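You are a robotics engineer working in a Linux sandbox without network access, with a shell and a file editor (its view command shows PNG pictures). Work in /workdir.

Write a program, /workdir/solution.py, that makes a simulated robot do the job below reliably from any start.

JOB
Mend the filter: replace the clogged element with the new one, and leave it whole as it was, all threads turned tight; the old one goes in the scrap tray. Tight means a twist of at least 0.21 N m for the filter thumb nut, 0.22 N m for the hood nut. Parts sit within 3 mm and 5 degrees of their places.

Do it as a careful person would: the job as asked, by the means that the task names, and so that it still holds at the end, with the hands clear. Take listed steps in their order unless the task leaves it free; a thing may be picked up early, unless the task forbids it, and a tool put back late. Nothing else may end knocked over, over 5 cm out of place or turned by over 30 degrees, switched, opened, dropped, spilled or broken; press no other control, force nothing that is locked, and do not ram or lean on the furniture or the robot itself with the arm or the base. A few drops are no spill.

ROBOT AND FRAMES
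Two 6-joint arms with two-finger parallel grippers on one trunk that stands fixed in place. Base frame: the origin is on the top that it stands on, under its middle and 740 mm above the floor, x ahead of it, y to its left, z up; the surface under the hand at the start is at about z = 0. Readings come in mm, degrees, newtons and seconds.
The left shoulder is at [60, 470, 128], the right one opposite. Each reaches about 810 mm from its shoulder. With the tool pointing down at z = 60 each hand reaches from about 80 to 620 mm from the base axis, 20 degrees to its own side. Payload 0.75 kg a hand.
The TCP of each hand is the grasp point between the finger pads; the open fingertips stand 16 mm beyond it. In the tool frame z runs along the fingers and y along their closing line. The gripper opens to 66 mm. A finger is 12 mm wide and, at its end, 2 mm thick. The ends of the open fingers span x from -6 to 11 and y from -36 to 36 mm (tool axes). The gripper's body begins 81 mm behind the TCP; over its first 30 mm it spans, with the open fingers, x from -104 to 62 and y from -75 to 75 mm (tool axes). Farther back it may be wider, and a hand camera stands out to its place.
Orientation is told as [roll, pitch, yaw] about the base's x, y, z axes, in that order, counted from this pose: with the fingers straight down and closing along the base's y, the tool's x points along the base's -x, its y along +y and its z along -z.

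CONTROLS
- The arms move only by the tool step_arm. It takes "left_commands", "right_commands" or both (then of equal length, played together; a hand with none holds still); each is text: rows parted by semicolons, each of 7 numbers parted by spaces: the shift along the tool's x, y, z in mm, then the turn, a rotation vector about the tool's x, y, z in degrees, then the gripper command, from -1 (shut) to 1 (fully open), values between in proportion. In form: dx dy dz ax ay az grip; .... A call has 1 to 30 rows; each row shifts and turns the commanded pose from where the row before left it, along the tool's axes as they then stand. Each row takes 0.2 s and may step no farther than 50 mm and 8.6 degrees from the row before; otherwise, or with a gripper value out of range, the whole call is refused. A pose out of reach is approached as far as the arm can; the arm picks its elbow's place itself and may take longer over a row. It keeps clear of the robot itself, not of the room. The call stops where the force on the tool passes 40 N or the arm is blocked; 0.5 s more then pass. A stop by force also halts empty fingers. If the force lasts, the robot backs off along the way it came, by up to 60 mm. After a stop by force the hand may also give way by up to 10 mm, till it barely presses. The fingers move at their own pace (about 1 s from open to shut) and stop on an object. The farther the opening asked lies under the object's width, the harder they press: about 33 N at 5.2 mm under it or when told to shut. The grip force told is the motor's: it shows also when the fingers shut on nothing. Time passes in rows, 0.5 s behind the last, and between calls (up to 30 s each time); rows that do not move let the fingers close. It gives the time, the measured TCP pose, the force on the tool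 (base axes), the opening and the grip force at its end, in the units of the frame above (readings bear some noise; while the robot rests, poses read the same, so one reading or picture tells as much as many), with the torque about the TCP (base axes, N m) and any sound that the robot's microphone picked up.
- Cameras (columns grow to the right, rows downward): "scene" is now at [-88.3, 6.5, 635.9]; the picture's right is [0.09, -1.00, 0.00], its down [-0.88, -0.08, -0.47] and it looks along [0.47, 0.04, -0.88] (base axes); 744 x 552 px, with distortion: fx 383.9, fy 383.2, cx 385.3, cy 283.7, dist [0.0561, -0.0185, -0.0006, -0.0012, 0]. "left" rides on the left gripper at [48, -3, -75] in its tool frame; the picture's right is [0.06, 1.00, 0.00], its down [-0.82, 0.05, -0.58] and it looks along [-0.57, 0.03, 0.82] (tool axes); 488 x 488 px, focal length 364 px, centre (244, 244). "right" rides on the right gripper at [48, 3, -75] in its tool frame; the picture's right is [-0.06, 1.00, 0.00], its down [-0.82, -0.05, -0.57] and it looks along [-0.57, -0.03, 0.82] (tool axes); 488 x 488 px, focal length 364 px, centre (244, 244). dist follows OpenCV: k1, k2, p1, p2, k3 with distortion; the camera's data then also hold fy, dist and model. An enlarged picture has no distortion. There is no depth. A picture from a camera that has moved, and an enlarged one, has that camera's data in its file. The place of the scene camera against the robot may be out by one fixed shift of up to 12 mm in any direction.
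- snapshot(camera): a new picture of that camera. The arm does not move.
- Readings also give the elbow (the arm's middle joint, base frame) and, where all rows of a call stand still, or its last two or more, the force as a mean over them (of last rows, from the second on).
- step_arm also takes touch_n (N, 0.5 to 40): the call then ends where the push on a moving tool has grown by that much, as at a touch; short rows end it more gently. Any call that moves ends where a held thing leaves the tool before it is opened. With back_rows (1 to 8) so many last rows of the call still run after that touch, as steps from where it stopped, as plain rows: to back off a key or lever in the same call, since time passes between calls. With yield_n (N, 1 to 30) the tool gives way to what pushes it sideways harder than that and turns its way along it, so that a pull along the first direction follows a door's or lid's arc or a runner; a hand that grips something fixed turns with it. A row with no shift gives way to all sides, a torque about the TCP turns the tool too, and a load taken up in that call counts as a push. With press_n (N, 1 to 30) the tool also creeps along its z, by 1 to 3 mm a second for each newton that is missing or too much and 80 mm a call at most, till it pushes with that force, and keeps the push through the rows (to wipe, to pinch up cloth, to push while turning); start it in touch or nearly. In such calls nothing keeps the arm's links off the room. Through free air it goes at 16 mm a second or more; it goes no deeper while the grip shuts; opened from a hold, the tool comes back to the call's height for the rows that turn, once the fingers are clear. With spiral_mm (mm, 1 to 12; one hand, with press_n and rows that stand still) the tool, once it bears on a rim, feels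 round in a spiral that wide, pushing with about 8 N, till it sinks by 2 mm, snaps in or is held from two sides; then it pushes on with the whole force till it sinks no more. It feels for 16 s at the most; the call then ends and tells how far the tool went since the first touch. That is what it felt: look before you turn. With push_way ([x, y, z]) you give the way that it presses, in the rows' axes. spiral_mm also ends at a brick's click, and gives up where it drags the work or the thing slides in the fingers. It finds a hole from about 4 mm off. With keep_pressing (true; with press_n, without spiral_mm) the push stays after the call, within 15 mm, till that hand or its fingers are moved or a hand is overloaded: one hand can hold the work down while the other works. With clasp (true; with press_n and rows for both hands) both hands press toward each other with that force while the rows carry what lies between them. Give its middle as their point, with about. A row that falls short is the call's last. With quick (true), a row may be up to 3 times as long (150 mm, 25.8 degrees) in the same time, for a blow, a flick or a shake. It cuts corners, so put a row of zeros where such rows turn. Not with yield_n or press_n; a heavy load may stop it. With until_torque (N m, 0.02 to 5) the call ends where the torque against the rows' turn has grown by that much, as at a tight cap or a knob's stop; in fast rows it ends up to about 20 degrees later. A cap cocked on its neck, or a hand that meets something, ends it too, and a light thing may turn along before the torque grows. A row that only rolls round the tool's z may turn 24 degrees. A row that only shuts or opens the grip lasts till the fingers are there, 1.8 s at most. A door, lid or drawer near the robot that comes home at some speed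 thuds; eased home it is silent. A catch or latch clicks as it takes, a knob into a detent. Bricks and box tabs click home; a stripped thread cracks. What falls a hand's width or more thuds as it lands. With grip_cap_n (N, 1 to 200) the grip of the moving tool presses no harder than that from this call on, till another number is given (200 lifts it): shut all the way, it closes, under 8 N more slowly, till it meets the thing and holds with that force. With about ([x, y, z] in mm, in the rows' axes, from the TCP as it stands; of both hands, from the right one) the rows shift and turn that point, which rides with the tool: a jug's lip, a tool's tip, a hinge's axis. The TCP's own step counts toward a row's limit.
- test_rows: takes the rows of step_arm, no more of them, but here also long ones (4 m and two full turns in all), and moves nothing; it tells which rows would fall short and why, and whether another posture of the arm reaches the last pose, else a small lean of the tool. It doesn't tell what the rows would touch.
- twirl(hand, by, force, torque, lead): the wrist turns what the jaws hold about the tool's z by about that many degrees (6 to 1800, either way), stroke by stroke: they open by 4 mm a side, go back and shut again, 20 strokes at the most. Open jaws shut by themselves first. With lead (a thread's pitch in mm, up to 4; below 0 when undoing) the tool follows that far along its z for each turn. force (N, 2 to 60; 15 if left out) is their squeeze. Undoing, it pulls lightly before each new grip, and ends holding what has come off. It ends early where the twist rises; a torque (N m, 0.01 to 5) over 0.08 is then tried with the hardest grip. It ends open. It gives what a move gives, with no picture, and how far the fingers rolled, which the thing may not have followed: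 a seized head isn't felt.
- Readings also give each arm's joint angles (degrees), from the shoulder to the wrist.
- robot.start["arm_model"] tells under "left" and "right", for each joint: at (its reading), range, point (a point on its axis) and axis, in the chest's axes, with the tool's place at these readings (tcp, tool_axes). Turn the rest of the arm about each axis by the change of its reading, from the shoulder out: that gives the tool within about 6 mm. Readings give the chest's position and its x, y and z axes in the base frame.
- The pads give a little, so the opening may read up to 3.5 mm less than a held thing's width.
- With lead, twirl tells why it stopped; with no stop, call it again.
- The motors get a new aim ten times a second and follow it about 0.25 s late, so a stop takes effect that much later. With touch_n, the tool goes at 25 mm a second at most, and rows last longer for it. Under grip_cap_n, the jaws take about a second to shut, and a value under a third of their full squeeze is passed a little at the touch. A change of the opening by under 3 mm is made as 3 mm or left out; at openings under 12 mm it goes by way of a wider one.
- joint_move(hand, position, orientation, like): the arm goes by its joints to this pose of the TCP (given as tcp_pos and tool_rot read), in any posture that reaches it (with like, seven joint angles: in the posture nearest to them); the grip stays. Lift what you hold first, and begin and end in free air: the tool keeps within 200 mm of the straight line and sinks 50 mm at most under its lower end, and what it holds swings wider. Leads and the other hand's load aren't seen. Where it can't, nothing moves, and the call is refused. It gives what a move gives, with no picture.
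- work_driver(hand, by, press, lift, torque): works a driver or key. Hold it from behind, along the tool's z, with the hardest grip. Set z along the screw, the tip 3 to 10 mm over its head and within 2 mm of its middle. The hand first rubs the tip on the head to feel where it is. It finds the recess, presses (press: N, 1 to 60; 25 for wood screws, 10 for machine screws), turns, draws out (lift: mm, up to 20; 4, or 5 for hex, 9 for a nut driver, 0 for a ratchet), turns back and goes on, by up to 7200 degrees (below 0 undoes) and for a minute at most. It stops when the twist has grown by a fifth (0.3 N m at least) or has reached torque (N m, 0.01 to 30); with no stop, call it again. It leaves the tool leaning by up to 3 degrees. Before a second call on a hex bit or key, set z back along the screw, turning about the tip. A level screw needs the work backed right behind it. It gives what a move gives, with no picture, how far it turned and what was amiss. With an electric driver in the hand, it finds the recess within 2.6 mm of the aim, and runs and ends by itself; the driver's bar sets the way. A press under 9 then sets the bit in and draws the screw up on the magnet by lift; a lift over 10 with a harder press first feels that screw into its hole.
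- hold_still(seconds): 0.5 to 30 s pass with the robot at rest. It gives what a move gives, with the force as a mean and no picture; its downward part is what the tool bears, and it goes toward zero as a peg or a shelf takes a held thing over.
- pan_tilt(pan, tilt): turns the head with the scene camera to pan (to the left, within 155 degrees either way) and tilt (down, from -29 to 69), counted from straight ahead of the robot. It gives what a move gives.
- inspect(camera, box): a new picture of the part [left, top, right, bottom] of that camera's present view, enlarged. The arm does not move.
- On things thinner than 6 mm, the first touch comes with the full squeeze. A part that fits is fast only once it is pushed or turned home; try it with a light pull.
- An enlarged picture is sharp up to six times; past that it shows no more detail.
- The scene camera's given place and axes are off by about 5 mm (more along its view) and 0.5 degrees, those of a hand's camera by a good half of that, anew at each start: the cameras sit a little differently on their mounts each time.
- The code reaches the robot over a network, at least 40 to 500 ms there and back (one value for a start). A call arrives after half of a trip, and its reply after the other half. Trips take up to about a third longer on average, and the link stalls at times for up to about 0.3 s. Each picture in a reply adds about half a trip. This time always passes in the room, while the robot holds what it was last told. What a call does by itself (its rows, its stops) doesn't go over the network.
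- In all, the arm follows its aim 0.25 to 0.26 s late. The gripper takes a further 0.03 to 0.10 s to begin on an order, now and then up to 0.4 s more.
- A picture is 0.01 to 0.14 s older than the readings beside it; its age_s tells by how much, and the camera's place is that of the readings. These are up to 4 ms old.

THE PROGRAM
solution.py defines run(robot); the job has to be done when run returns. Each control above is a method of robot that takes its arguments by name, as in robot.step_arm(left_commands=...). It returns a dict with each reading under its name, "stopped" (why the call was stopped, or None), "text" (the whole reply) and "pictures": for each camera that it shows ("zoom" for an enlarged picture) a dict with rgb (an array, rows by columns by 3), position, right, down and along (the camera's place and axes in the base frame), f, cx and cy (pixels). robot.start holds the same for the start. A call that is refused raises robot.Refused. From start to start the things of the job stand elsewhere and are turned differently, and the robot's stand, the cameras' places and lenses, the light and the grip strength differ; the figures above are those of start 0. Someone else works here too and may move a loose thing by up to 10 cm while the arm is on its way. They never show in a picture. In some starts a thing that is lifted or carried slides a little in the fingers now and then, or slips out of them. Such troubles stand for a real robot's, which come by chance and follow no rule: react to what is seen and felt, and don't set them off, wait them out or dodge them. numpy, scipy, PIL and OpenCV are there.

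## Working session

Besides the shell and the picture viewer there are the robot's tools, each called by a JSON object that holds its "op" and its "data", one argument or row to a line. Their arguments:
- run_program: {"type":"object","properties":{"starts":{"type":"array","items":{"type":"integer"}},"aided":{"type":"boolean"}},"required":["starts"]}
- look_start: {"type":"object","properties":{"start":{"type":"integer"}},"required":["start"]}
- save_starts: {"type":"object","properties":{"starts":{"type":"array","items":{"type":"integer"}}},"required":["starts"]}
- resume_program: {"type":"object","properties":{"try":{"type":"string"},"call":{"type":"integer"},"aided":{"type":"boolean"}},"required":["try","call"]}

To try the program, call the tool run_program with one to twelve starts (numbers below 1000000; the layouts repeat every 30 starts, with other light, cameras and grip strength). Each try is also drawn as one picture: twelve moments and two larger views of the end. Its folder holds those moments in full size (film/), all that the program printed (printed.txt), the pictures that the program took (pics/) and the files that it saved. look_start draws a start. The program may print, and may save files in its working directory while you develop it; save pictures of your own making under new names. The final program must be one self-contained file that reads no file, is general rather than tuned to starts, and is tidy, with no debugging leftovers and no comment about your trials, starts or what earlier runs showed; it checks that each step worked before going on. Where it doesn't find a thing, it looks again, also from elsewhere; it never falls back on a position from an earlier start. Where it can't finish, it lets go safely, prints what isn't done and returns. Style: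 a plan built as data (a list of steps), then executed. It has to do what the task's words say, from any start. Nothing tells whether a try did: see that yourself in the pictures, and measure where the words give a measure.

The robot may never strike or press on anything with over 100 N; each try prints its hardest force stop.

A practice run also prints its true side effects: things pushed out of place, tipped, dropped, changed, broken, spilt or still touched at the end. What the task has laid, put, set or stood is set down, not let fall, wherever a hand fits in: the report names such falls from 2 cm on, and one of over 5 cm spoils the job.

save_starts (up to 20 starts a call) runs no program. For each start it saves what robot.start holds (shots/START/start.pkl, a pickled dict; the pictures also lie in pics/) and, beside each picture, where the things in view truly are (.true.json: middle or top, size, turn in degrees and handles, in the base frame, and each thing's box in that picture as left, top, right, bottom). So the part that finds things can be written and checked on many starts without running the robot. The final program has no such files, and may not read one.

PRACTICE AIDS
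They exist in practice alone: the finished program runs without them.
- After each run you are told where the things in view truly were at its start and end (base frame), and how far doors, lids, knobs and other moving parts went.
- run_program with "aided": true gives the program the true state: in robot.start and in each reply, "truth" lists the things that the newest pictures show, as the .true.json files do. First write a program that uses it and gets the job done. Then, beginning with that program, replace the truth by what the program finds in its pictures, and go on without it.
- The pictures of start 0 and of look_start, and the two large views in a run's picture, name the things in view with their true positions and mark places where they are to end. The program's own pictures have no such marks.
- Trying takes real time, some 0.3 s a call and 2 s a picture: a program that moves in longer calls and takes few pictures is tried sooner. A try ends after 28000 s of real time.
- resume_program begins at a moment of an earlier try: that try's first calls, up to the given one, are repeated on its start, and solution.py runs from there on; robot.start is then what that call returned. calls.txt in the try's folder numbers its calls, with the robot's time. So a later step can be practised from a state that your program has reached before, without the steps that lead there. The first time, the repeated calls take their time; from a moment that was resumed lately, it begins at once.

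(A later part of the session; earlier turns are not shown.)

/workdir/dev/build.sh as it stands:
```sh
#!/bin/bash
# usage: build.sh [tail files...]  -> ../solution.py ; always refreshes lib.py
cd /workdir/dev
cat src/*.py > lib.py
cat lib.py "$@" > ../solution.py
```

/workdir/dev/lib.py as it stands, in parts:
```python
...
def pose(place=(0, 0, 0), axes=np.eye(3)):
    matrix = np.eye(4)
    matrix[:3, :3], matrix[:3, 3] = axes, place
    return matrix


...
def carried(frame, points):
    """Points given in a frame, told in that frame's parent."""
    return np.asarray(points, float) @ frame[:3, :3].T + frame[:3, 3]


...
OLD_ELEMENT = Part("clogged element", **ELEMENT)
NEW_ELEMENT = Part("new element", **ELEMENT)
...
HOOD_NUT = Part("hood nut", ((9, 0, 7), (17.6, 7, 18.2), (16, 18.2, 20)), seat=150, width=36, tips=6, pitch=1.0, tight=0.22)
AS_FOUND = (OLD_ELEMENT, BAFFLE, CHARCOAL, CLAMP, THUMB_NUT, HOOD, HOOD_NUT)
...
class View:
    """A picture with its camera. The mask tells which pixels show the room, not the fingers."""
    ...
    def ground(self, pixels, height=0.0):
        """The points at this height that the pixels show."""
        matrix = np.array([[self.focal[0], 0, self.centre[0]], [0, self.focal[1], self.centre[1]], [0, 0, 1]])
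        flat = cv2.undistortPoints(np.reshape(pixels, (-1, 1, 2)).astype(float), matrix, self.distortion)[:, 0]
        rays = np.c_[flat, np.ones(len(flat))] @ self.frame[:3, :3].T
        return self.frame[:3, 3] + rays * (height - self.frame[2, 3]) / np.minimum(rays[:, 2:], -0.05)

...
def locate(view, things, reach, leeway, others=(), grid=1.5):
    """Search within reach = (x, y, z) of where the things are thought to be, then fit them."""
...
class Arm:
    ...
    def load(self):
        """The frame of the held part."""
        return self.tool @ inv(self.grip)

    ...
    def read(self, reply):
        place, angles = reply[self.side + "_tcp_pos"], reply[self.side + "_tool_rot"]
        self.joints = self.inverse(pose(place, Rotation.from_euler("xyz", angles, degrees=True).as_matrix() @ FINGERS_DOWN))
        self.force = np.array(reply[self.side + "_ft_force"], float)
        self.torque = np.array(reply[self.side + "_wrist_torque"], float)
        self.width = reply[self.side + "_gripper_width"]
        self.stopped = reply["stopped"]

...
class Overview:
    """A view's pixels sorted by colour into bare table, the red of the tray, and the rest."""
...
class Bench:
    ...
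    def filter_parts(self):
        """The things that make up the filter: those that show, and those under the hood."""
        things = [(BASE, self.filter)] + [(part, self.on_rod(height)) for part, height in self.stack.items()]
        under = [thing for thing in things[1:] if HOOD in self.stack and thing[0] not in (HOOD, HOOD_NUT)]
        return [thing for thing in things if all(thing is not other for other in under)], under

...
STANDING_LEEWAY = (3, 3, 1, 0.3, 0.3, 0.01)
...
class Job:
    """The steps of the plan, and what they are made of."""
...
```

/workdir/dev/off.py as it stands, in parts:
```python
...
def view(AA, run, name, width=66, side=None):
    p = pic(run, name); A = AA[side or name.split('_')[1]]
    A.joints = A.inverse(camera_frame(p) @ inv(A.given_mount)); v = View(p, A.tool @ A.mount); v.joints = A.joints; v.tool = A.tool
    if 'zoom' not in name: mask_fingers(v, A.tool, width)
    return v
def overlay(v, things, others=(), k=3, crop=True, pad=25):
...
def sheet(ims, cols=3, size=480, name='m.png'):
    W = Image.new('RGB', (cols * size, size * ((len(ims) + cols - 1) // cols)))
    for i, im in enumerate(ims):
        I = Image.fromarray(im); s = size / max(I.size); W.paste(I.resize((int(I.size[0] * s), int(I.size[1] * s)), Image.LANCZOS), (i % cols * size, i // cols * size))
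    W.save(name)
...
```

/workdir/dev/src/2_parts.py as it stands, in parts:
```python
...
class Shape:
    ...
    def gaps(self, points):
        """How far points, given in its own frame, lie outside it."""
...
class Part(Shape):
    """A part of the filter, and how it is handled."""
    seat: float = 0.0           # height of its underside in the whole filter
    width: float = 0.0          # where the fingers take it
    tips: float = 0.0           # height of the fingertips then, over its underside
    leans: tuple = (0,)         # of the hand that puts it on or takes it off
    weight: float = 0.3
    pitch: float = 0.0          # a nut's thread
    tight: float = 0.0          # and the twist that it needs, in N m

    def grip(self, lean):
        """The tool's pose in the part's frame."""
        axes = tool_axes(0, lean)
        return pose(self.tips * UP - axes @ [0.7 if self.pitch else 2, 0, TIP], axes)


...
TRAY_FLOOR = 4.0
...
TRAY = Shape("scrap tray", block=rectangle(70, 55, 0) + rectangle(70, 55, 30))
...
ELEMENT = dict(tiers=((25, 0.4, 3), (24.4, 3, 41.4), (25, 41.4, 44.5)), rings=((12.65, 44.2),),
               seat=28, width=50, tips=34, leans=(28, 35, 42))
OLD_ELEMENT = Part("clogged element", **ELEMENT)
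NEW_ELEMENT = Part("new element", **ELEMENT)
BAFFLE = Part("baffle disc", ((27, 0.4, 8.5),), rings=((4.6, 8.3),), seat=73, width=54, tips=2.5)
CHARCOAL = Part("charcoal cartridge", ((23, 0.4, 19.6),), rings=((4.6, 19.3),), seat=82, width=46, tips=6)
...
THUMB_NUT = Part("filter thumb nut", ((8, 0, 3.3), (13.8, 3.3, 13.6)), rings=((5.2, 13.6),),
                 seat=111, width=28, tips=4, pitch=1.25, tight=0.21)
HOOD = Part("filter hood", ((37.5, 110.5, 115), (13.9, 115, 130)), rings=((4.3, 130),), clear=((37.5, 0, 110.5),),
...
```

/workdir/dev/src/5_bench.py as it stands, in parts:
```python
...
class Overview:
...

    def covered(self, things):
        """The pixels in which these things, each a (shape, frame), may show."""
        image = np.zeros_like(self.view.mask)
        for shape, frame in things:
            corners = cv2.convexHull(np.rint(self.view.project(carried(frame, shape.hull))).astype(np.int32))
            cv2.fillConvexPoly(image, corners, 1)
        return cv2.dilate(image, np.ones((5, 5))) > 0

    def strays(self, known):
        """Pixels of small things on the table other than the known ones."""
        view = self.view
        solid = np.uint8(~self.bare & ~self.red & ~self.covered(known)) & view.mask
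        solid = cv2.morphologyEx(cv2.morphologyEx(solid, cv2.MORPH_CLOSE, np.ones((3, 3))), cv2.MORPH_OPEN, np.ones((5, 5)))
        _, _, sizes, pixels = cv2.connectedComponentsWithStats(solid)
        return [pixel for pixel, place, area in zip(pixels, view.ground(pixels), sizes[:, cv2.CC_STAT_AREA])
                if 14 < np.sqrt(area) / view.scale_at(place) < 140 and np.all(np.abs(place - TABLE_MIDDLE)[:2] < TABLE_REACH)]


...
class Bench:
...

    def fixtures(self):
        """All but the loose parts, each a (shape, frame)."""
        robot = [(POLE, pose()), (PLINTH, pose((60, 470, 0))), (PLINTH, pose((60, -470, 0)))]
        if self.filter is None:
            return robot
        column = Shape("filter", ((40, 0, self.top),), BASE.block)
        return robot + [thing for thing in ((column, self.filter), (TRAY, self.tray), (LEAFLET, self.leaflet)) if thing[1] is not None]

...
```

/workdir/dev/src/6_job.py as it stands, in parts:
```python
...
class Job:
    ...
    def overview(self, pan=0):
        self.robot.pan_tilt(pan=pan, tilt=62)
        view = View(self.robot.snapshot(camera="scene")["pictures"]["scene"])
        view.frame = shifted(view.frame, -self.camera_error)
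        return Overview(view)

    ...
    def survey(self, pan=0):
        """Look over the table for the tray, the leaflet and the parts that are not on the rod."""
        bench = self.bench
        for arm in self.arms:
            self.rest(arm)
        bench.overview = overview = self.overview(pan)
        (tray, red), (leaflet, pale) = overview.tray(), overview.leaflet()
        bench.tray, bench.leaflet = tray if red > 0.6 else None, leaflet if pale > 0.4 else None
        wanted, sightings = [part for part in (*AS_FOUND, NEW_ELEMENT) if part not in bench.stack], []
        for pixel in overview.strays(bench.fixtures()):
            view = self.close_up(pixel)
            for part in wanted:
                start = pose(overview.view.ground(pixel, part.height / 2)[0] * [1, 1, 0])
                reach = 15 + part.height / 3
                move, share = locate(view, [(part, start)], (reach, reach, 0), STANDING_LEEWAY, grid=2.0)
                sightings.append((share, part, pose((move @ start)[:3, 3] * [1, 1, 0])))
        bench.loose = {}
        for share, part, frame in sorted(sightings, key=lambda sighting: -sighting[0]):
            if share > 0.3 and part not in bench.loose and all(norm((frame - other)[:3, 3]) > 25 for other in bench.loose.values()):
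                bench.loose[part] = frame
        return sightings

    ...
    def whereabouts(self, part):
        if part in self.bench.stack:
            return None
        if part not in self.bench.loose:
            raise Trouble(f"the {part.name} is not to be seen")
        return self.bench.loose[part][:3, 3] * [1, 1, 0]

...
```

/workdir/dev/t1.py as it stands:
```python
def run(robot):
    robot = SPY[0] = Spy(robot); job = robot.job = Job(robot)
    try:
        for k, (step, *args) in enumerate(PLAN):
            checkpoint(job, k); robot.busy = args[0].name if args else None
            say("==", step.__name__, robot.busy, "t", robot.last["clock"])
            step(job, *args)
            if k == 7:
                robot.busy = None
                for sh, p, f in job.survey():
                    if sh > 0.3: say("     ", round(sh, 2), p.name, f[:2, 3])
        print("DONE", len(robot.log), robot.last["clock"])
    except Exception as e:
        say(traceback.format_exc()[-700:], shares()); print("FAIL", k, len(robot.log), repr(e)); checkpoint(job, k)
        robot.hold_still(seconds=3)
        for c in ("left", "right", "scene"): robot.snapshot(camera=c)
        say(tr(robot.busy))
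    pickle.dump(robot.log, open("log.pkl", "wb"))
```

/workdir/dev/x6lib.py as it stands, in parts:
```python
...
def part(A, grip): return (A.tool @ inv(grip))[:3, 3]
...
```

View /workdir/dev/m.png

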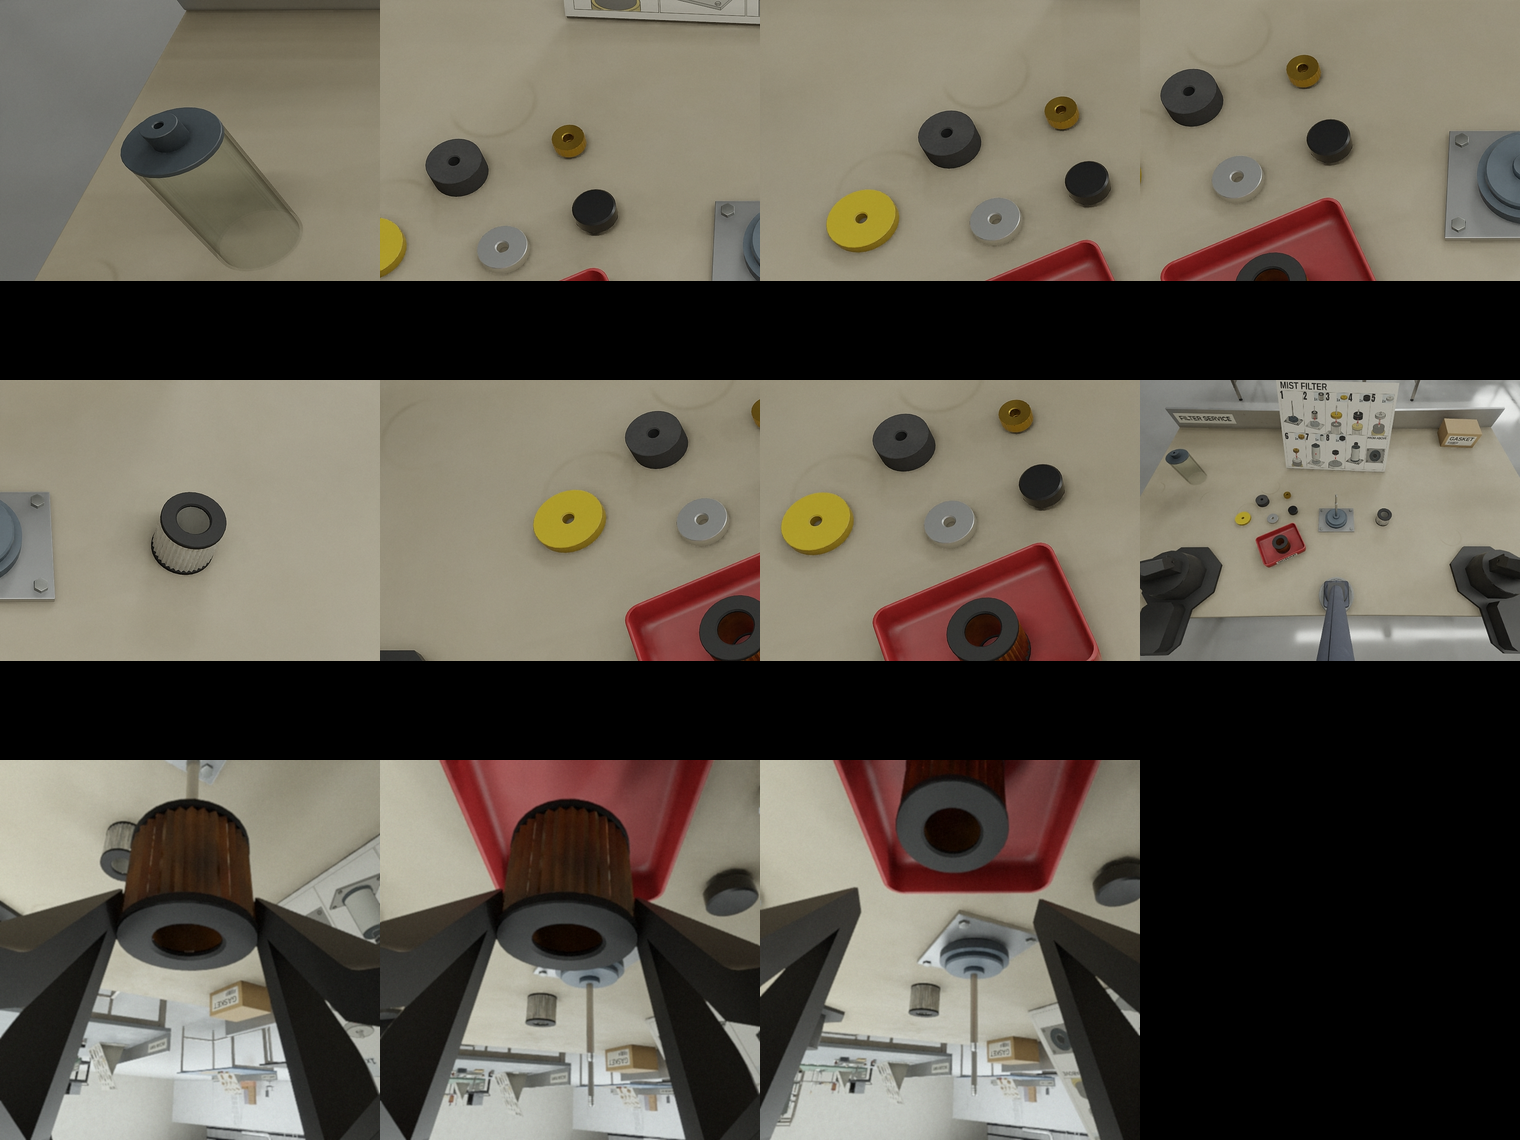

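```bash
cd /workdir/dev && python3 - <<'EOF'
p='src/2_parts.py'; s=open(p).read()
s=s.replace('''    weight: float = 0.3
''','''    weight: float = 0.3
    warm: bool = False          # whether it is yellow or brown
''')
s=s.replace('Part("clogged element", **ELEMENT)','Part("clogged element", warm=True, **ELEMENT)').replace("width=54, tips=2.5)","width=54, tips=2.5, warm=True)").replace("tips=4, pitch=1.25","tips=4, warm=True, pitch=1.25")
open(p,'w').write(s)
p='src/5_bench.py'; s=open(p).read()
s=s.replace('''    def strays(self, known):''','''    def shows_warm(self, shape, frame):
        """Whether a thing standing there is yellow or brown."""
        return np.mean(((self.pale < -0.3) & ~self.red)[self.covered([(shape, frame)], 1)]) > 0.15

    def strays(self, known):''')
s=s.replace("def covered(self, things):","def covered(self, things, margin=5):").replace("np.ones((5, 5))) > 0","np.ones((margin, margin))) > 0")
s=s.replace('''    def fixtures(self):''','''    def ground_under(self, place):
        """The point of the table or of the tray's floor under a place."""
        in_tray = self.tray is not None and TRAY.gaps(carried(inv(self.tray), [(*place[:2], 15)]))[0] < 0
        return np.r_[place[:2], TRAY_FLOOR * in_tray]

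    def fixtures(self):''')
open(p,'w').write(s)
p='src/6_job.py'; s=open(p).read()
s=s.replace("overview.strays(bench.fixtures())","overview.strays([thing for thing in bench.fixtures() if thing[0] is not TRAY])")
s=s.replace("pose(overview.view.ground(pixel, part.height / 2)[0] * [1, 1, 0])","pose(bench.ground_under(view_ground))".replace("view_ground","overview.view.ground(pixel, part.height / 2)[0]"))
s=s.replace('''                sightings.append((share, part, pose((move @ start)[:3, 3] * [1, 1, 0])))
''','''                frame = pose(bench.ground_under((move @ start)[:3, 3]))
                if overview.shows_warm(part, frame) == part.warm:
                    sightings.append((share, part, frame))
''')
s=s.replace("return self.bench.loose[part][:3, 3] * [1, 1, 0]","return self.bench.ground_under(self.bench.loose[part][:3, 3])")
open(p,'w').write(s)
EOF
./build.sh spy.py t1.py
```

```text
(no output)
```

{"op": "run_program", "data": {
  "starts": [2,3,4,5,6,7,8,9],
  "aided": true
}}

```text
start 2: the program ran to its end; ended at 228 s after 113 calls; force stops 0; side effects: none; picture: runs/026_start2/film.png
truly, at the start (base frame, mm): new element middle [376.0, 14.0, 23.0], turned -8.0 degrees; baffle disc middle [270.0, -50.0, 78.0], turned -90.0 degrees; charcoal cartridge middle [270.0, -50.0, 92.0], turned -90.0 degrees; filter hood middle [270.0, -50.0, 85.0], turned -90.0 degrees; hood nut middle [270.0, -50.0, 160.0], turned -90.0 degrees; clogged element middle [270.0, -50.0, 51.0], turned -90.0 degrees; scrap tray top [147.0, 75.0, 4.0], turned -90.0 degrees; scrap tray middle [147.0, 75.0, 15.0], turned -90.0 degrees; filter leaflet middle [615.0, -62.0, 133.0], turned -97.0 degrees
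truly, at the end (base frame, mm): new element middle [376.0, 14.0, 23.0], turned -8.0 degrees; baffle disc middle [270.0, -50.0, 78.0], turned -90.0 degrees; charcoal cartridge middle [270.0, -50.0, 92.0], turned -90.0 degrees; filter hood middle [270.0, -50.0, 85.0], turned -90.0 degrees; hood nut middle [325.0, -207.0, 10.0], turned 69.0 degrees; clogged element middle [270.0, -50.0, 51.0], turned -90.0 degrees; scrap tray top [147.0, 75.0, 4.0], turned -90.0 degrees; filter leaflet middle [615.0, -62.0, 133.0], turned -97.0 degrees; scrap tray middle [147.0, 75.0, 15.0], turned -90.0 degrees
FAIL 1 109 Trouble('the hood nut is not where it was')

start 3: the program ran to its end; ended at 648 s after 337 calls; force stops 0; side effects: none; picture: runs/026_start3/film.png
truly, at the start (base frame, mm): new element middle [164.0, -207.0, 23.0], turned 103.0 degrees; baffle disc middle [220.0, 0.0, 78.0], turned -90.0 degrees; charcoal cartridge middle [220.0, 0.0, 92.0], turned -90.0 degrees; filter hood middle [220.0, 0.0, 85.0], turned -90.0 degrees; hood nut middle [220.0, 0.0, 160.0], turned -90.0 degrees; clogged element middle [220.0, 0.0, 51.0], turned -90.0 degrees; scrap tray top [227.0, 161.0, 4.0], turned -92.0 degrees; filter leaflet middle [441.0, -137.0, 133.0], turned -102.0 degrees; scrap tray middle [227.0, 161.0, 15.0], turned -92.0 degrees
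truly, at the end (base frame, mm): new element middle [164.0, -207.0, 23.0], turned 103.0 degrees; charcoal cartridge middle [83.0, -247.0, 10.0], turned -104.0 degrees; clamp disc middle [323.0, -427.0, 5.0], turned 128.0 degrees; filter hood middle [446.0, -578.0, 65.0], turned 179.0 degrees; filter thumb nut middle [232.0, -159.0, 7.0], turned -10.0 degrees; hood nut middle [83.0, -159.0, 10.0], turned 126.0 degrees; clogged element middle [221.0, 158.0, 27.0], turned -82.0 degrees; filter leaflet middle [441.0, -137.0, 133.0], turned -102.0 degrees; scrap tray middle [228.0, 160.0, 15.0], turned -92.0 degrees
FAIL 8 333 Trouble('the new element is not where it was')

start 4: the program ran to its end; ended at 606 s after 316 calls; force stops 0; side effects: mist element is still touched; picture: runs/026_start4/film.png
truly, at the start (base frame, mm): new element middle [357.0, -164.0, 23.0], turned -147.0 degrees; baffle disc middle [270.0, -50.0, 78.0], turned -90.0 degrees; charcoal cartridge middle [270.0, -50.0, 92.0], turned -90.0 degrees; filter hood middle [270.0, -50.0, 85.0], turned -90.0 degrees; hood nut middle [270.0, -50.0, 160.0], turned -90.0 degrees; clogged element middle [270.0, -50.0, 51.0], turned -90.0 degrees; scrap tray top [141.0, 169.0, 4.0], turned -117.0 degrees; scrap tray middle [141.0, 169.0, 15.0], turned -117.0 degrees; filter leaflet middle [571.0, -181.0, 133.0], turned -100.0 degrees
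truly, at the end (base frame, mm): new element middle [270.0, -50.0, 188.0], turned -156.0 degrees; baffle disc middle [310.0, -282.0, 5.0], turned -92.0 degrees; charcoal cartridge middle [179.0, -232.0, 10.0], turned -91.0 degrees; clamp disc middle [118.0, -156.0, 5.0], turned -75.0 degrees; filter hood middle [455.0, -600.0, 65.0], turned -170.0 degrees; filter thumb nut middle [267.0, -206.0, 7.0], turned 16.0 degrees; hood nut middle [122.0, -66.0, 10.0], turned 102.0 degrees; clogged element middle [144.0, 173.0, 27.0], turned -76.0 degrees; scrap tray top [141.0, 169.0, 4.0], turned -117.0 degrees; scrap tray middle [141.0, 169.0, 15.0], turned -117.0 degrees; filter leaflet middle [571.0, -181.0, 133.0], turned -100.0 degrees
FAIL 8 312 Trouble('the new element sits awry in the fingers')

start 5: the program ran to its end; ended at 1383 s after 731 calls; force stops 1, the hardest at 40 N; side effects: none; picture: runs/026_start5/film.png
truly, at the start (base frame, mm): new element middle [261.0, -258.0, 23.0], turned 143.0 degrees; baffle disc middle [270.0, -50.0, 78.0], turned -90.0 degrees; charcoal cartridge middle [270.0, -50.0, 92.0], turned -90.0 degrees; filter hood middle [270.0, -50.0, 85.0], turned -90.0 degrees; hood nut middle [270.0, -50.0, 160.0], turned -90.0 degrees; clogged element middle [270.0, -50.0, 51.0], turned -90.0 degrees; scrap tray top [257.0, 208.0, 4.0], turned -73.0 degrees; scrap tray middle [257.0, 208.0, 15.0], turned -73.0 degrees; filter leaflet middle [589.0, 25.0, 133.0], turned -78.0 degrees
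truly, at the end (base frame, mm): new element middle [270.0, -50.0, 51.0], turned 163.0 degrees; baffle disc middle [270.0, -51.0, 78.0], turned -89.0 degrees; charcoal cartridge middle [270.0, -51.0, 92.0], turned -90.0 degrees; filter hood middle [270.0, -49.0, 85.0], turned -92.0 degrees; filter thumb nut middle [270.0, -50.0, 118.0], turned 9.0 degrees; hood nut middle [270.0, -50.0, 160.0], turned -38.0 degrees; clogged element middle [251.0, 201.0, 27.0], turned -75.0 degrees; scrap tray middle [257.0, 207.0, 15.0], turned -73.0 degrees
DONE 731 1383.3

start 6: the program ran to its end; ended at 1662 s after 742 calls; force stops 0; side effects: none; picture: runs/026_start6/film.png
truly, at the start (base frame, mm): new element middle [130.0, -123.0, 23.0], turned -63.0 degrees; baffle disc middle [220.0, 0.0, 78.0], turned -90.0 degrees; charcoal cartridge middle [220.0, 0.0, 92.0], turned -90.0 degrees; filter hood middle [220.0, 0.0, 85.0], turned -90.0 degrees; hood nut middle [220.0, 0.0, 160.0], turned -90.0 degrees; clogged element middle [220.0, 0.0, 51.0], turned -90.0 degrees; scrap tray top [291.0, 161.0, 4.0], turned -80.0 degrees; scrap tray middle [291.0, 161.0, 15.0], turned -80.0 degrees; filter leaflet middle [565.0, 94.0, 133.0], turned -74.0 degrees
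truly, at the end (base frame, mm): new element middle [219.0, 0.0, 51.0], turned -70.0 degrees; baffle disc middle [219.0, 0.0, 78.0], turned -91.0 degrees; charcoal cartridge middle [219.0, 0.0, 92.0], turned -91.0 degrees; clamp disc middle [219.0, 0.0, 106.0], turned -92.0 degrees; filter hood middle [220.0, 0.0, 85.0], turned -92.0 degrees; hood nut middle [220.0, 0.0, 160.0], turned -61.0 degrees; clogged element middle [289.0, 158.0, 27.0], turned -72.0 degrees; scrap tray top [292.0, 160.0, 4.0], turned -80.0 degrees
DONE 742 1661.8

start 7: the program ran to its end; ended at 590 s after 309 calls; force stops 0; side effects: none; picture: runs/026_start7/film.png
truly, at the start (base frame, mm): new element middle [123.0, -226.0, 23.0], turned -30.0 degrees; baffle disc middle [170.0, -50.0, 78.0], turned -90.0 degrees; charcoal cartridge middle [170.0, -50.0, 92.0], turned -90.0 degrees; filter hood middle [170.0, -50.0, 85.0], turned -90.0 degrees; hood nut middle [170.0, -50.0, 160.0], turned -90.0 degrees; clogged element middle [170.0, -50.0, 51.0], turned -90.0 degrees; scrap tray top [274.0, 130.0, 4.0], turned -84.0 degrees; filter leaflet middle [494.0, 13.0, 133.0], turned -99.0 degrees
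truly, at the end (base frame, mm): new element middle [93.0, -174.0, 23.0], turned -30.0 degrees; baffle disc middle [452.0, -318.0, 5.0], turned -143.0 degrees; clamp disc middle [359.0, -288.0, 5.0], turned -159.0 degrees; filter hood middle [421.0, -602.0, 65.0], turned 176.0 degrees; filter thumb nut middle [283.0, -257.0, 7.0], turned -30.0 degrees; hood nut middle [209.0, -212.0, 10.0], turned 46.0 degrees; clogged element middle [270.0, 128.0, 27.0], turned -95.0 degrees; scrap tray middle [274.0, 131.0, 15.0], turned -84.0 degrees; filter leaflet middle [494.0, 13.0, 133.0], turned -99.0 degrees
FAIL 8 305 Trouble('the new element is not where it was')

start 8: the program ran to its end; ended at 595 s after 282 calls; force stops 0; side effects: none; picture: runs/026_start8/film.png
truly, at the start (base frame, mm): new element middle [475.0, -133.0, 23.0], turned 46.0 degrees; baffle disc middle [270.0, -50.0, 78.0], turned -90.0 degrees; charcoal cartridge middle [270.0, -50.0, 92.0], turned -90.0 degrees; filter hood middle [270.0, -50.0, 85.0], turned -90.0 degrees; hood nut middle [270.0, -50.0, 160.0], turned -90.0 degrees; clogged element middle [270.0, -50.0, 51.0], turned -90.0 degrees; scrap tray top [285.0, 178.0, 4.0], turned -87.0 degrees; scrap tray middle [285.0, 178.0, 15.0], turned -87.0 degrees; filter leaflet middle [656.0, -38.0, 133.0], turned -90.0 degrees
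truly, at the end (base frame, mm): new element middle [475.0, -133.0, 23.0], turned 46.0 degrees; baffle disc middle [366.0, -223.0, 5.0], turned -114.0 degrees; charcoal cartridge middle [186.0, -220.0, 10.0], turned -93.0 degrees; clamp disc middle [112.0, -147.0, 5.0], turned -73.0 degrees; filter hood middle [456.0, -600.0, 65.0], turned -172.0 degrees; filter thumb nut middle [127.0, -55.0, 7.0], turned -21.0 degrees; hood nut middle [280.0, -206.0, 10.0], turned 65.0 degrees; clogged element middle [270.0, -50.0, 51.0], turned -90.0 degrees; scrap tray top [285.0, 178.0, 4.0], turned -87.0 degrees; scrap tray middle [285.0, 178.0, 15.0], turned -87.0 degrees; filter leaflet middle [656.0, -38.0, 133.0], turned -90.0 degrees
FAIL 7 278 Trouble('the filter does not look as it should')

start 9: the program ran to its end; ended at 602 s after 302 calls; force stops 0; side effects: none; picture: runs/026_start9/film.png
truly, at the start (base frame, mm): new element middle [121.0, -171.0, 23.0], turned 83.0 degrees; baffle disc middle [220.0, 0.0, 78.0], turned -90.0 degrees; charcoal cartridge middle [220.0, 0.0, 92.0], turned -90.0 degrees; filter hood middle [220.0, 0.0, 85.0], turned -90.0 degrees; hood nut middle [220.0, 0.0, 160.0], turned -90.0 degrees; clogged element middle [220.0, 0.0, 51.0], turned -90.0 degrees; scrap tray top [240.0, 219.0, 4.0], turned -88.0 degrees; filter leaflet middle [476.0, -93.0, 133.0], turned -84.0 degrees; scrap tray middle [240.0, 219.0, 15.0], turned -88.0 degrees
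truly, at the end (base frame, mm): new element middle [121.0, -171.0, 23.0], turned 83.0 degrees; baffle disc middle [300.0, -402.0, 5.0], turned -172.0 degrees; charcoal cartridge middle [270.0, -312.0, 10.0], turned -127.0 degrees; clamp disc middle [193.0, -255.0, 5.0], turned -81.0 degrees; filter hood middle [468.0, -572.0, 65.0], turned -175.0 degrees; filter thumb nut middle [282.0, -225.0, 7.0], turned 11.0 degrees; hood nut middle [223.0, -163.0, 10.0], turned 76.0 degrees; clogged element middle [240.0, 217.0, 27.0], turned -48.0 degrees; scrap tray top [242.0, 217.0, 4.0], turned -88.0 degrees; scrap tray middle [242.0, 217.0, 15.0], turned -88.0 degrees; filter leaflet middle [476.0, -93.0, 133.0], turned -84.0 degrees
FAIL 7 298 Trouble('the clogged element is not where it was')
```

```bash
cd /workdir/runs; for s in 2 3 4 7 8 9; do echo "--- $s"; grep -h "MOVED\|stopped\|survey" 026_start$s/log.txt | cut -c1-330; grep -v "File \|\^^\|^    \|Traceback" 026_start$s/log.txt | tail -n 7 | cut -c1-200; done
```

```text
--- 2
[18]   survey {'new element': ([385.0, 12.0, 0.0], 0)} tray [152.2  71.9] leaflet [532.1 -53. ]
[94]   feel False F [-1.1 -3.9 -5.6] tw -0.04 tool [277.4 -53.8 194.6]
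[96]   load [0.87] slid [-0.4  0.  -0.8] [ 0.1  0.3 -0. ] w 34.8 at [279.4 -53.5 173.1] true [270.0, -50.0] z172.0 tilt 1 yaw -121.0
[100]   load [0.97] slid [-0.3  0.  -0.8] [ 0.2  0.6 -0. ] w 34.8 at [ 334.4 -211.9   57.2] true [324.0, -210.0] z57.0 tilt 0 yaw 68.0
[105]   feel True F [ 0.4 -1.2 19.5] tw 0.01 load [ 335.3 -207.7   -0.1]
<run_path>.Trouble: the hood nut is not where it was
 [0.28]
[113] true [325.0, -207.0] z0.0 tilt 0 yaw 69.0
--- 3
[12]   survey {'new element': ([162.0, -216.0, 0.0], 0)} tray [223.5 151.2] leaflet [ 347.8 -126. ]
[326]   survey {'charcoal cartridge': ([81.0, -256.0, 0.0], 0), 'baffle disc': ([264.0, -606.0, 0.0], 0), 'hood nut': ([81.0, -168.0, 0.0], 0), 'filter thumb nut': ([232.0, -168.0, 0.0], 0), 'clogged element': ([219.0, 150.0, 4.0], 0), 'new element': ([162.0, -216.0, 0.0], 0), 'clamp disc': ([323.0, -437.0, 0.0], 0)} tray [223.5
[326]       0.94 hood nut [  80.9 -167.5]
[326] == put_on new element t 628.7
[329]   part [0.82] [ 160.8 -214.1   -0.3] true [164.0, -207.0] z0.0 tilt 0 yaw 103.0
[333] , in run
<run_path>.Trouble: the new element is not where it was
 [0.45]
[337] true [164.0, -207.0] z0.0 tilt 0 yaw 103.0
--- 4
[12]   survey {'new element': ([360.0, -169.0, 0.0], 0)} tray [140.7 164.7] leaflet [ 482.9 -167.3]
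[291]   survey {'charcoal cartridge': ([181.0, -238.0, 0.0], 0), 'baffle disc': ([313.0, -287.0, 0.0], 0), 'hood nut': ([124.0, -71.0, 0.0], 0), 'filter thumb nut': ([270.0, -212.0, 0.0], 0), 'new element': ([360.0, -169.0, 0.0], 0), 'clogged element': ([144.0, 169.0, 4.0], 0), 'filter hood': ([460.0, -606.0, 0.0], 0), 'clamp di
[294]   part [0.78] [ 362.3 -166.8    1.6] true [357.0, -164.0] z0.0 tilt 0 yaw -147.0
[298]   part [0.78] [ 362.6 -166.7    1.8] true [357.0, -164.0] z0.0 tilt 0 yaw -147.0
[303]   grasp right w 48.4 miss [-0.9 -1.  -0.6]
[306]   load [0.55] slid [ 1.6 -0.1 -0.2] [ 0.   0.4 -0. ] w 48.4 at [ 361.3 -165.7   24.4] true [357.0, -162.0] z21.0 tilt 0 yaw -146.0
<run_path>.Trouble: the new element sits awry in the fingers
 [0.4, 0.41]
[316] true [270.0, -50.0] z166.0 tilt 0 yaw -156.0
--- 7
[12]   survey {'new element': ([128.0, -226.0, 0.0], 0)} tray [275.  130.7] leaflet [405.8  30. ]
[302]   survey {'charcoal cartridge': ([290.0, -347.0, 0.0], 0), 'baffle disc': ([456.0, -317.0, 0.0], 0), 'hood nut': ([214.0, -211.0, 0.0], 0), 'filter thumb nut': ([288.0, -257.0, 0.0], 0), 'clogged element': ([276.0, 129.0, 4.0], 0), 'new element': ([128.0, -226.0, 0.0], 0), 'clamp disc': ([363.0, -287.0, 0.0], 0)} tray [276
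[302]       0.36 clamp disc [ 137.1 -244.1]
[302]       0.72 new element [ 128.2 -225.6]
[302] == put_on new element t 576.0
[305] in run
<run_path>.Trouble: the new element is not where it was
 [0.12]
[309] true [93.0, -174.0] z0.0 tilt 0 yaw -30.0
--- 8
[16]   survey {'new element': ([486.0, -135.0, 0.0], 0)} tray [292.6 176.6] leaflet [573.8 -39. ]
[273]   part [0.89] [ 378.8 -225.6    0.5] true [366.0, -223.0] z0.0 tilt 0 yaw -114.0
[273] == scrap clogged element t 578.7
[278]   cal right 0.21 [0. 0. 0.] [ 1.1  0.9  0.4 -2.5 -0.4  0.4 17.2 -1.6  8.8]
[278] 279, in scrap
<run_path>.Trouble: the filter does not look as it should
 []
[282] true [270.0, -50.0] z28.0 tilt 0 yaw -90.0
--- 9
[13]   survey {'new element': ([130.0, -174.0, 0.0], 0)} tray [245.6 215.7] leaflet [ 391.4 -105.6]
[285]   grasp left w 48.0 miss [-0.3  0.7 -0.1]
[288]   load [0.8] slid [ 0.7 -0.  -1.6] [ 0.2  0.7 -0. ] w 48.0 at [228.    0.2 173.5] true [219.0, 3.0] z171.0 tilt 1 yaw -89.0
[292]   load [0.74] slid [ 0.8 -0.1 -1.7] [ 0.2  0.7 -0. ] w 48.0 at [245.  219.1  57.2] true [237.0, 221.0] z50.0 tilt 1 yaw -47.0
[294]   feel True F [-4.6  1.9 15.7] tw -0.01 load [248.5 214.5  10.2]
<run_path>.Trouble: the clogged element is not where it was
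 [0.28]
[302] true [240.0, 217.0] z4.0 tilt 0 yaw -48.0
```

```bash
cd /workdir/runs && sed -n '/put_on new/,$p' 026_start5/log.txt | cut -c1-170 | grep -v "cal right 0.[7-9]"
```

```text
[297] == put_on new element t 578.4
[300]   part [0.88] [ 274.4 -254.9   -0. ] true [261.0, -258.0] z0.0 tilt 0 yaw 143.0
[304]   part [0.68] [ 274.9 -254.9   -0. ] true [261.0, -258.0] z0.0 tilt 0 yaw 143.0
[306]   grasp right w 48.0 miss [0.1 0.2 0.5]
[309]   load [0.75] slid [-0.9  0.1 -0.9] [ 0.3 -0.4  0. ] w 48.0 at [ 278.4 -252.5   22.6] true [264.0, -256.0] z22.0 tilt 1 yaw 143.0
[316]   load [0.75] slid [-1.   0.2 -0.9] [ 0.4 -0.4  0. ] w 48.0 at [280.7 -48.2 167. ] true [271.0, -50.0] z166.0 tilt 1 yaw 161.0
[339]   feel True F [ 0.5  1.7 14. ] tw -0.05 load [281.2 -46.8  28.9]
[341] == put_on baffle disc t 642.1
[345]     !! MOVED new element [271.0, -50.0, 189.0] -> [270.0, -50.0, 51.0] tilt 0
[345]   part [0.99] [ 425.2 -255.3    0.2] true [411.0, -260.0] z0.0 tilt 0 yaw -121.0
[349]   part [0.94] [ 425.3 -255.1    0.4] true [411.0, -260.0] z0.0 tilt 0 yaw -121.0
[351]   grasp right w 52.8 miss [0.1 0.2 1.9]
[355]   load [0.96] slid [-0.8 -0.  -1.6] [ 0.3 -0.6  0. ] w 52.8 at [ 425.5 -255.1   22. ] true [412.0, -260.0] z22.0 tilt 0 yaw -122.0
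[362]   load [0.95] slid [-0.8 -0.  -1.6] [ 0.4 -0.7  0. ] w 52.8 at [278.6 -48.3 168. ] true [269.0, -49.0] z167.0 tilt 0 yaw -89.0
[378]   feel True F [ 5.4  9.4 20.5] tw -0.02 load [279.9 -47.5  73.7]
[380] == put_on charcoal cartridge t 698.0
[384]     !! MOVED baffle disc [269.0, -49.0, 172.0] -> [270.0, -51.0, 78.0] tilt 0
[384]   part [0.9] [ 110.6 -165.    -0.4] true [98.0, -165.0] z0.0 tilt 0 yaw -72.0
[388]   part [0.95] [ 110.7 -165.    -0.1] true [98.0, -165.0] z0.0 tilt 0 yaw -72.0
[391]   grasp right w 44.9 miss [ 0.4 -0.8 -0.2]
[394]   load [0.84] slid [-0.9  0.   0.1] [-0.   1.5  0. ] w 44.9 at [ 109.2 -164.4   20.9] true [97.0, -165.0] z21.0 tilt 0 yaw -72.0
[402]   load [0.84] slid [-0.9  0.   0.1] [-0.   1.4  0. ] w 44.9 at [279.  -48.3 169.8] true [269.0, -50.0] z168.0 tilt 1 yaw -91.0
[424]   feel True F [ 5.6  8.4 20.2] tw 0.06 load [280.7 -47.   83.1]
[426] == put_on clamp disc t 758.6
[430]     !! MOVED charcoal cartridge [269.0, -50.0, 179.0] -> [270.0, -51.0, 92.0] tilt 0
[430]   part [0.79] [ 186.8 -211.6   -0.5] true [173.0, -213.0] z0.0 tilt 0 yaw -38.0
[434]   part [0.71] [ 186.7 -211.5   -0.5] true [173.0, -213.0] z0.0 tilt 0 yaw -38.0
[437]   grasp right w 37.8 miss [ 0.1 -0.5 -0.7]
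[440]   load [0.96] slid [-0.4  0.1  0.3] [ 0.  -0.5  0. ] w 37.8 at [ 187.1 -210.2   19.6] true [174.0, -212.0] z20.0 tilt 0 yaw -38.0
[449]   load [0.9] slid [-0.5  0.   0.5] [ 0.2 -1.   0. ] w 37.8 at [278.2 -48.8 167.9] true [268.0, -51.0] z167.0 tilt 1 yaw -41.0
[454]   feel True F [10.  18.6  8.1] tw 0.00 load [279.1 -48.7 154.9]
[457]   load [0.88] slid [-0.4 -0.   0.4] [ 0.3 -0.8  0. ] w 37.8 at [279.  -49.6 165.4] true [269.0, -52.0] z165.0 tilt 1 yaw -41.0
[469]   feel True F [ 5.6 11.1 20.9] tw 0.06 load [280.5 -47.2 102.5]
[471] == put_on filter thumb nut t 820.6
[474]     !! MOVED clamp disc [269.0, -52.0, 169.0] -> [270.0, -51.0, 107.0] tilt 0
[474]   part [0.93] [ 348.8 -211.5   -0.6] true [335.0, -217.0] z0.0 tilt 0 yaw -28.0
[478]   part [0.96] [ 349.2 -211.4   -0.6] true [335.0, -217.0] z0.0 tilt 0 yaw -28.0
[487]   grasp right w 26.4 miss [-0.9 -1.6 -1.5]
[490]   load [0.98] slid [1.  0.1 0.8] [ 0.1  1.  -0. ] w 26.4 at [ 350.4 -210.3   21.4] true [336.0, -216.0] z21.0 tilt 1 yaw -28.0
[498]   load [0.96] slid [1.2 0.1 0.5] [ 0.1  1.4 -0. ] w 26.4 at [281.2 -48.8 168.7] true [270.0, -51.0] z168.0 tilt 0 yaw 144.0
[509]   feel True F [ 4.8  9.5 20.9] tw 0.02 load [277.7 -47.5 119.8]
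[512]   feel True F [ -5.6 -10.3 -27.1] tw 0.00 load [279.  -47.7 118.7]
[514] == tighten filter thumb nut t 887.9
[525]   grasp right w 26.4 miss [ 1.2 -0.2 -0.3]
[532]   grasp right w 26.8 miss [-0.4 -1.4 -0.2]
[543]   grasp right w 26.8 miss [ 0.7 -0.7  1.4]
[549]   grasp right w 26.4 miss [ 0.4 -1.1 -0.7]
[555]   grasp right w 26.8 miss [ 0.7 -0.5 -0.7]
[563]   grasp right w 26.8 miss [ 1.2 -0.8  0.5]
[571]   grasp right w 26.4 miss [ 0.5 -0.8 -1.2]
[576]   draw_up 0.39 of (np.float64(0.3352833996412948),) q6 103
[578] == put_on filter hood t 1076.4
[581]     !! MOVED filter thumb nut [270.0, -50.0, 125.0] -> [270.0, -50.0, 118.0] tilt 0
[581]   part [0.77] [ 471.  -594.2   -1.3] true [452.0, -604.0] z0.0 tilt 0 yaw -173.0
[586]   part [0.76] [ 471.3 -595.    -2. ] true [452.0, -604.0] z0.0 tilt 0 yaw -173.0
[591]   grasp right w 27.3 miss [-0.7 -0.  -0.3]
[595]   load [0.85] slid [-0.9  0.  -0.8] [ 0.   1.3 -0. ] w 27.3 at [ 474.1 -593.5   21.3] true [455.0, -602.0] z22.0 tilt 1 yaw -173.0
[603]   load [0.83] slid [-0.8 -0.  -0.8] [-0.1  1.4  0. ] w 27.3 at [278.6 -50.7 166.3] true [269.0, -53.0] z166.0 tilt 1 yaw -91.0
[603]   cal right 0.38 [0. 0. 0.] [ 1.5  0.2 -0.7 -1.7 -0.9 -4.3  9.8  2.1 -1.8]
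[628]   feel True F [ 4.1  6.6 20.1] tw 0.01 load [281.9 -42.7  20.1]
[631] == put_on hood nut t 1147.2
[635]     !! MOVED filter hood [269.0, -53.0, 232.0] -> [270.0, -49.0, 85.0] tilt 0
[635]   part [0.91] [124.5 -76.    0.3] true [113.0, -77.0] z0.0 tilt 0 yaw 102.0
[639]   part [0.9] [124.9 -75.5   0.7] true [113.0, -77.0] z0.0 tilt 0 yaw 102.0
[644]   grasp right w 34.5 miss [ 0.7 -0.1  0.1]
[647]   load [0.95] slid [-0.8 -0.1  0.1] [-0.3  0.5  0. ] w 34.5 at [122.9 -74.3  20.3] true [112.0, -75.0] z20.0 tilt 0 yaw 102.0
[653]   load [0.91] slid [-0.6 -0.  -0.2] [-0.5  0.6  0. ] w 34.5 at [281.1 -49.5 165.8] true [270.0, -52.0] z164.0 tilt 0 yaw -124.0
[664]   feel True F [ 6.4 14.6  9.9] tw -0.05 load [277.9 -48.3 159.6]
[667]     stopped: stopped in row 2 (right hand): the force on the tool passed its limit at 40 N (the readings are from after the stop); the commanded pose is now the mea
[667]   feel True F [-2.5 -4.3 -3.8] tw -0.00 load [278.6 -48.8 159.8]
[670] == tighten hood nut t 1209.7
[679]   grasp right w 34.1 miss [0.8 0.2 0.9]
[684]   grasp right w 34.8 miss [0.7 0.1 1. ]
[691]   grasp right w 34.5 miss [-0.1 -0.4 -1.3]
[698]   grasp right w 34.1 miss [0.8 0.2 2.2]
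[705]   grasp right w 34.8 miss [ 0.4  0.1 -0.1]
[713]   grasp right w 34.3 miss [-1.4 -1.  -1.2]
[719]   grasp right w 34.1 miss [ 0.4 -0.1  0.4]
[726]   draw_up 0.46 of (np.float64(0.3988096891545917),) q6 -116
[728] == withdraw None t 1372.8
```

```bash
cd /workdir/dev && cat >> off.py <<'EOF'
NAMES = {p.name: p for p in (*AS_FOUND, NEW_ELEMENT)}
def dec(x):
    if isinstance(x, tuple) and len(x) == 2 and isinstance(x[0], str) and x[0] == "PART": return NAMES[x[1]]
    if isinstance(x, dict): return {dec(a): dec(b) for a, b in x.items()}
    if isinstance(x, list): return [dec(a) for a in x]
    return x
def load_job(run, call=None):
    cks = sorted(int(f.split('/ck')[-1][:-4]) for f in glob.glob(f'../runs/{run}/ck*.pkl'))
    call = cks[-1] if call is None else max(c for c in cks if c <= call)
    st = dec(pickle.load(open(f'../runs/{run}/ck{call}.pkl', 'rb')))
    class Rb: start = pickle.load(open('../shots/0/start.pkl', 'rb'))
    J = Job(Rb); J.__dict__.update(st['job']); J.bench.__dict__.update(st['bench']); J.truth = st['truth']
    for arm, d in zip(J.arms, st['arms']): arm.__dict__.update(d)
    if 'ov' in st: J.bench.overview = Overview(View(*pickle.load(open(f"../runs/{run}/{st['ov']}", 'rb'))))
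    return J
def hand_pics(run): return [f.split('/')[-1][:-4] for f in sorted(glob.glob(f'../runs/{run}/pics/*.png'), key=lambda f: int(f.split('/')[-1].split('_')[0])) if 'left' in f or 'right' in f]
def job_view(J, run, name):
    A = {a.side: a for a in J.arms}; return A[name.split('_')[1]], view(A, run, name, A[name.split('_')[1]].width)
EOF
cat > f1.py <<'EOF'
from off import *
ims=[]
for s,part in ((2,HOOD_NUT),(3,NEW_ELEMENT),(9,OLD_ELEMENT)):
    run=f'026_start{s}'; J=load_job(run); A,v=job_view(J,run,hand_pics(run)[-3]); f=J.bench.loose[part]
    for lee,g,r in ((STANDING_LEEWAY,1.5,8),((3,3,3,.3,.3,.01),1.5,8),((3,3,3,1,1,.01),1.0,8)):
        mv,sh=locate(v,[(part,f)],(r,r,0),lee,grid=g); print(s,round(sh,2),mv[:3,3],(mv@f)[:3,3]-f[:3,3])
    ims.append(overlay(v,[(part,f)],pad=50)); ims.append(overlay(v,[(part,mv@f)],pad=50))
run='026_start4'; J=load_job(run); A,v=job_view(J,run,hand_pics(run)[-3]); ims.append(overlay(v,[(A.held,A.load)],pad=50))
run='026_start8'; J=load_job(run); A,v=job_view(J,run,hand_pics(run)[-3]); ims.append(overlay(v,J.bench.filter_parts()[0],crop=False))
sheet(ims,cols=4,size=400)
EOF
python3 f1.py
```

```text
2 0.28 [-1.83 -1.51  0.25] [-1.83 -1.51  0.15]
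2 0.31 [-1.89 -1.47  1.46] [-1.89 -1.47  1.4 ]
2 0.8 [ 0.4  -0.86 -0.46] [ 0.4  -0.86 -0.37]
3 0.45 [-0.65 -1.01 -0.89] [-0.65 -1.01 -0.97]
3 0.45 [-0.57 -0.91 -1.19] [-0.57 -0.91 -1.22]
3 0.72 [0.01 0.23 0.47] [0.01 0.23 0.3 ]
9 0.28 [ 3.91 -1.84  0.78] [ 3.91 -1.84  0.75]
9 0.58 [0.6  0.32 4.71] [0.59 0.32 5.19]
9 0.97 [0.51 1.24 0.89] [0.41 1.19 6.3 ]
```

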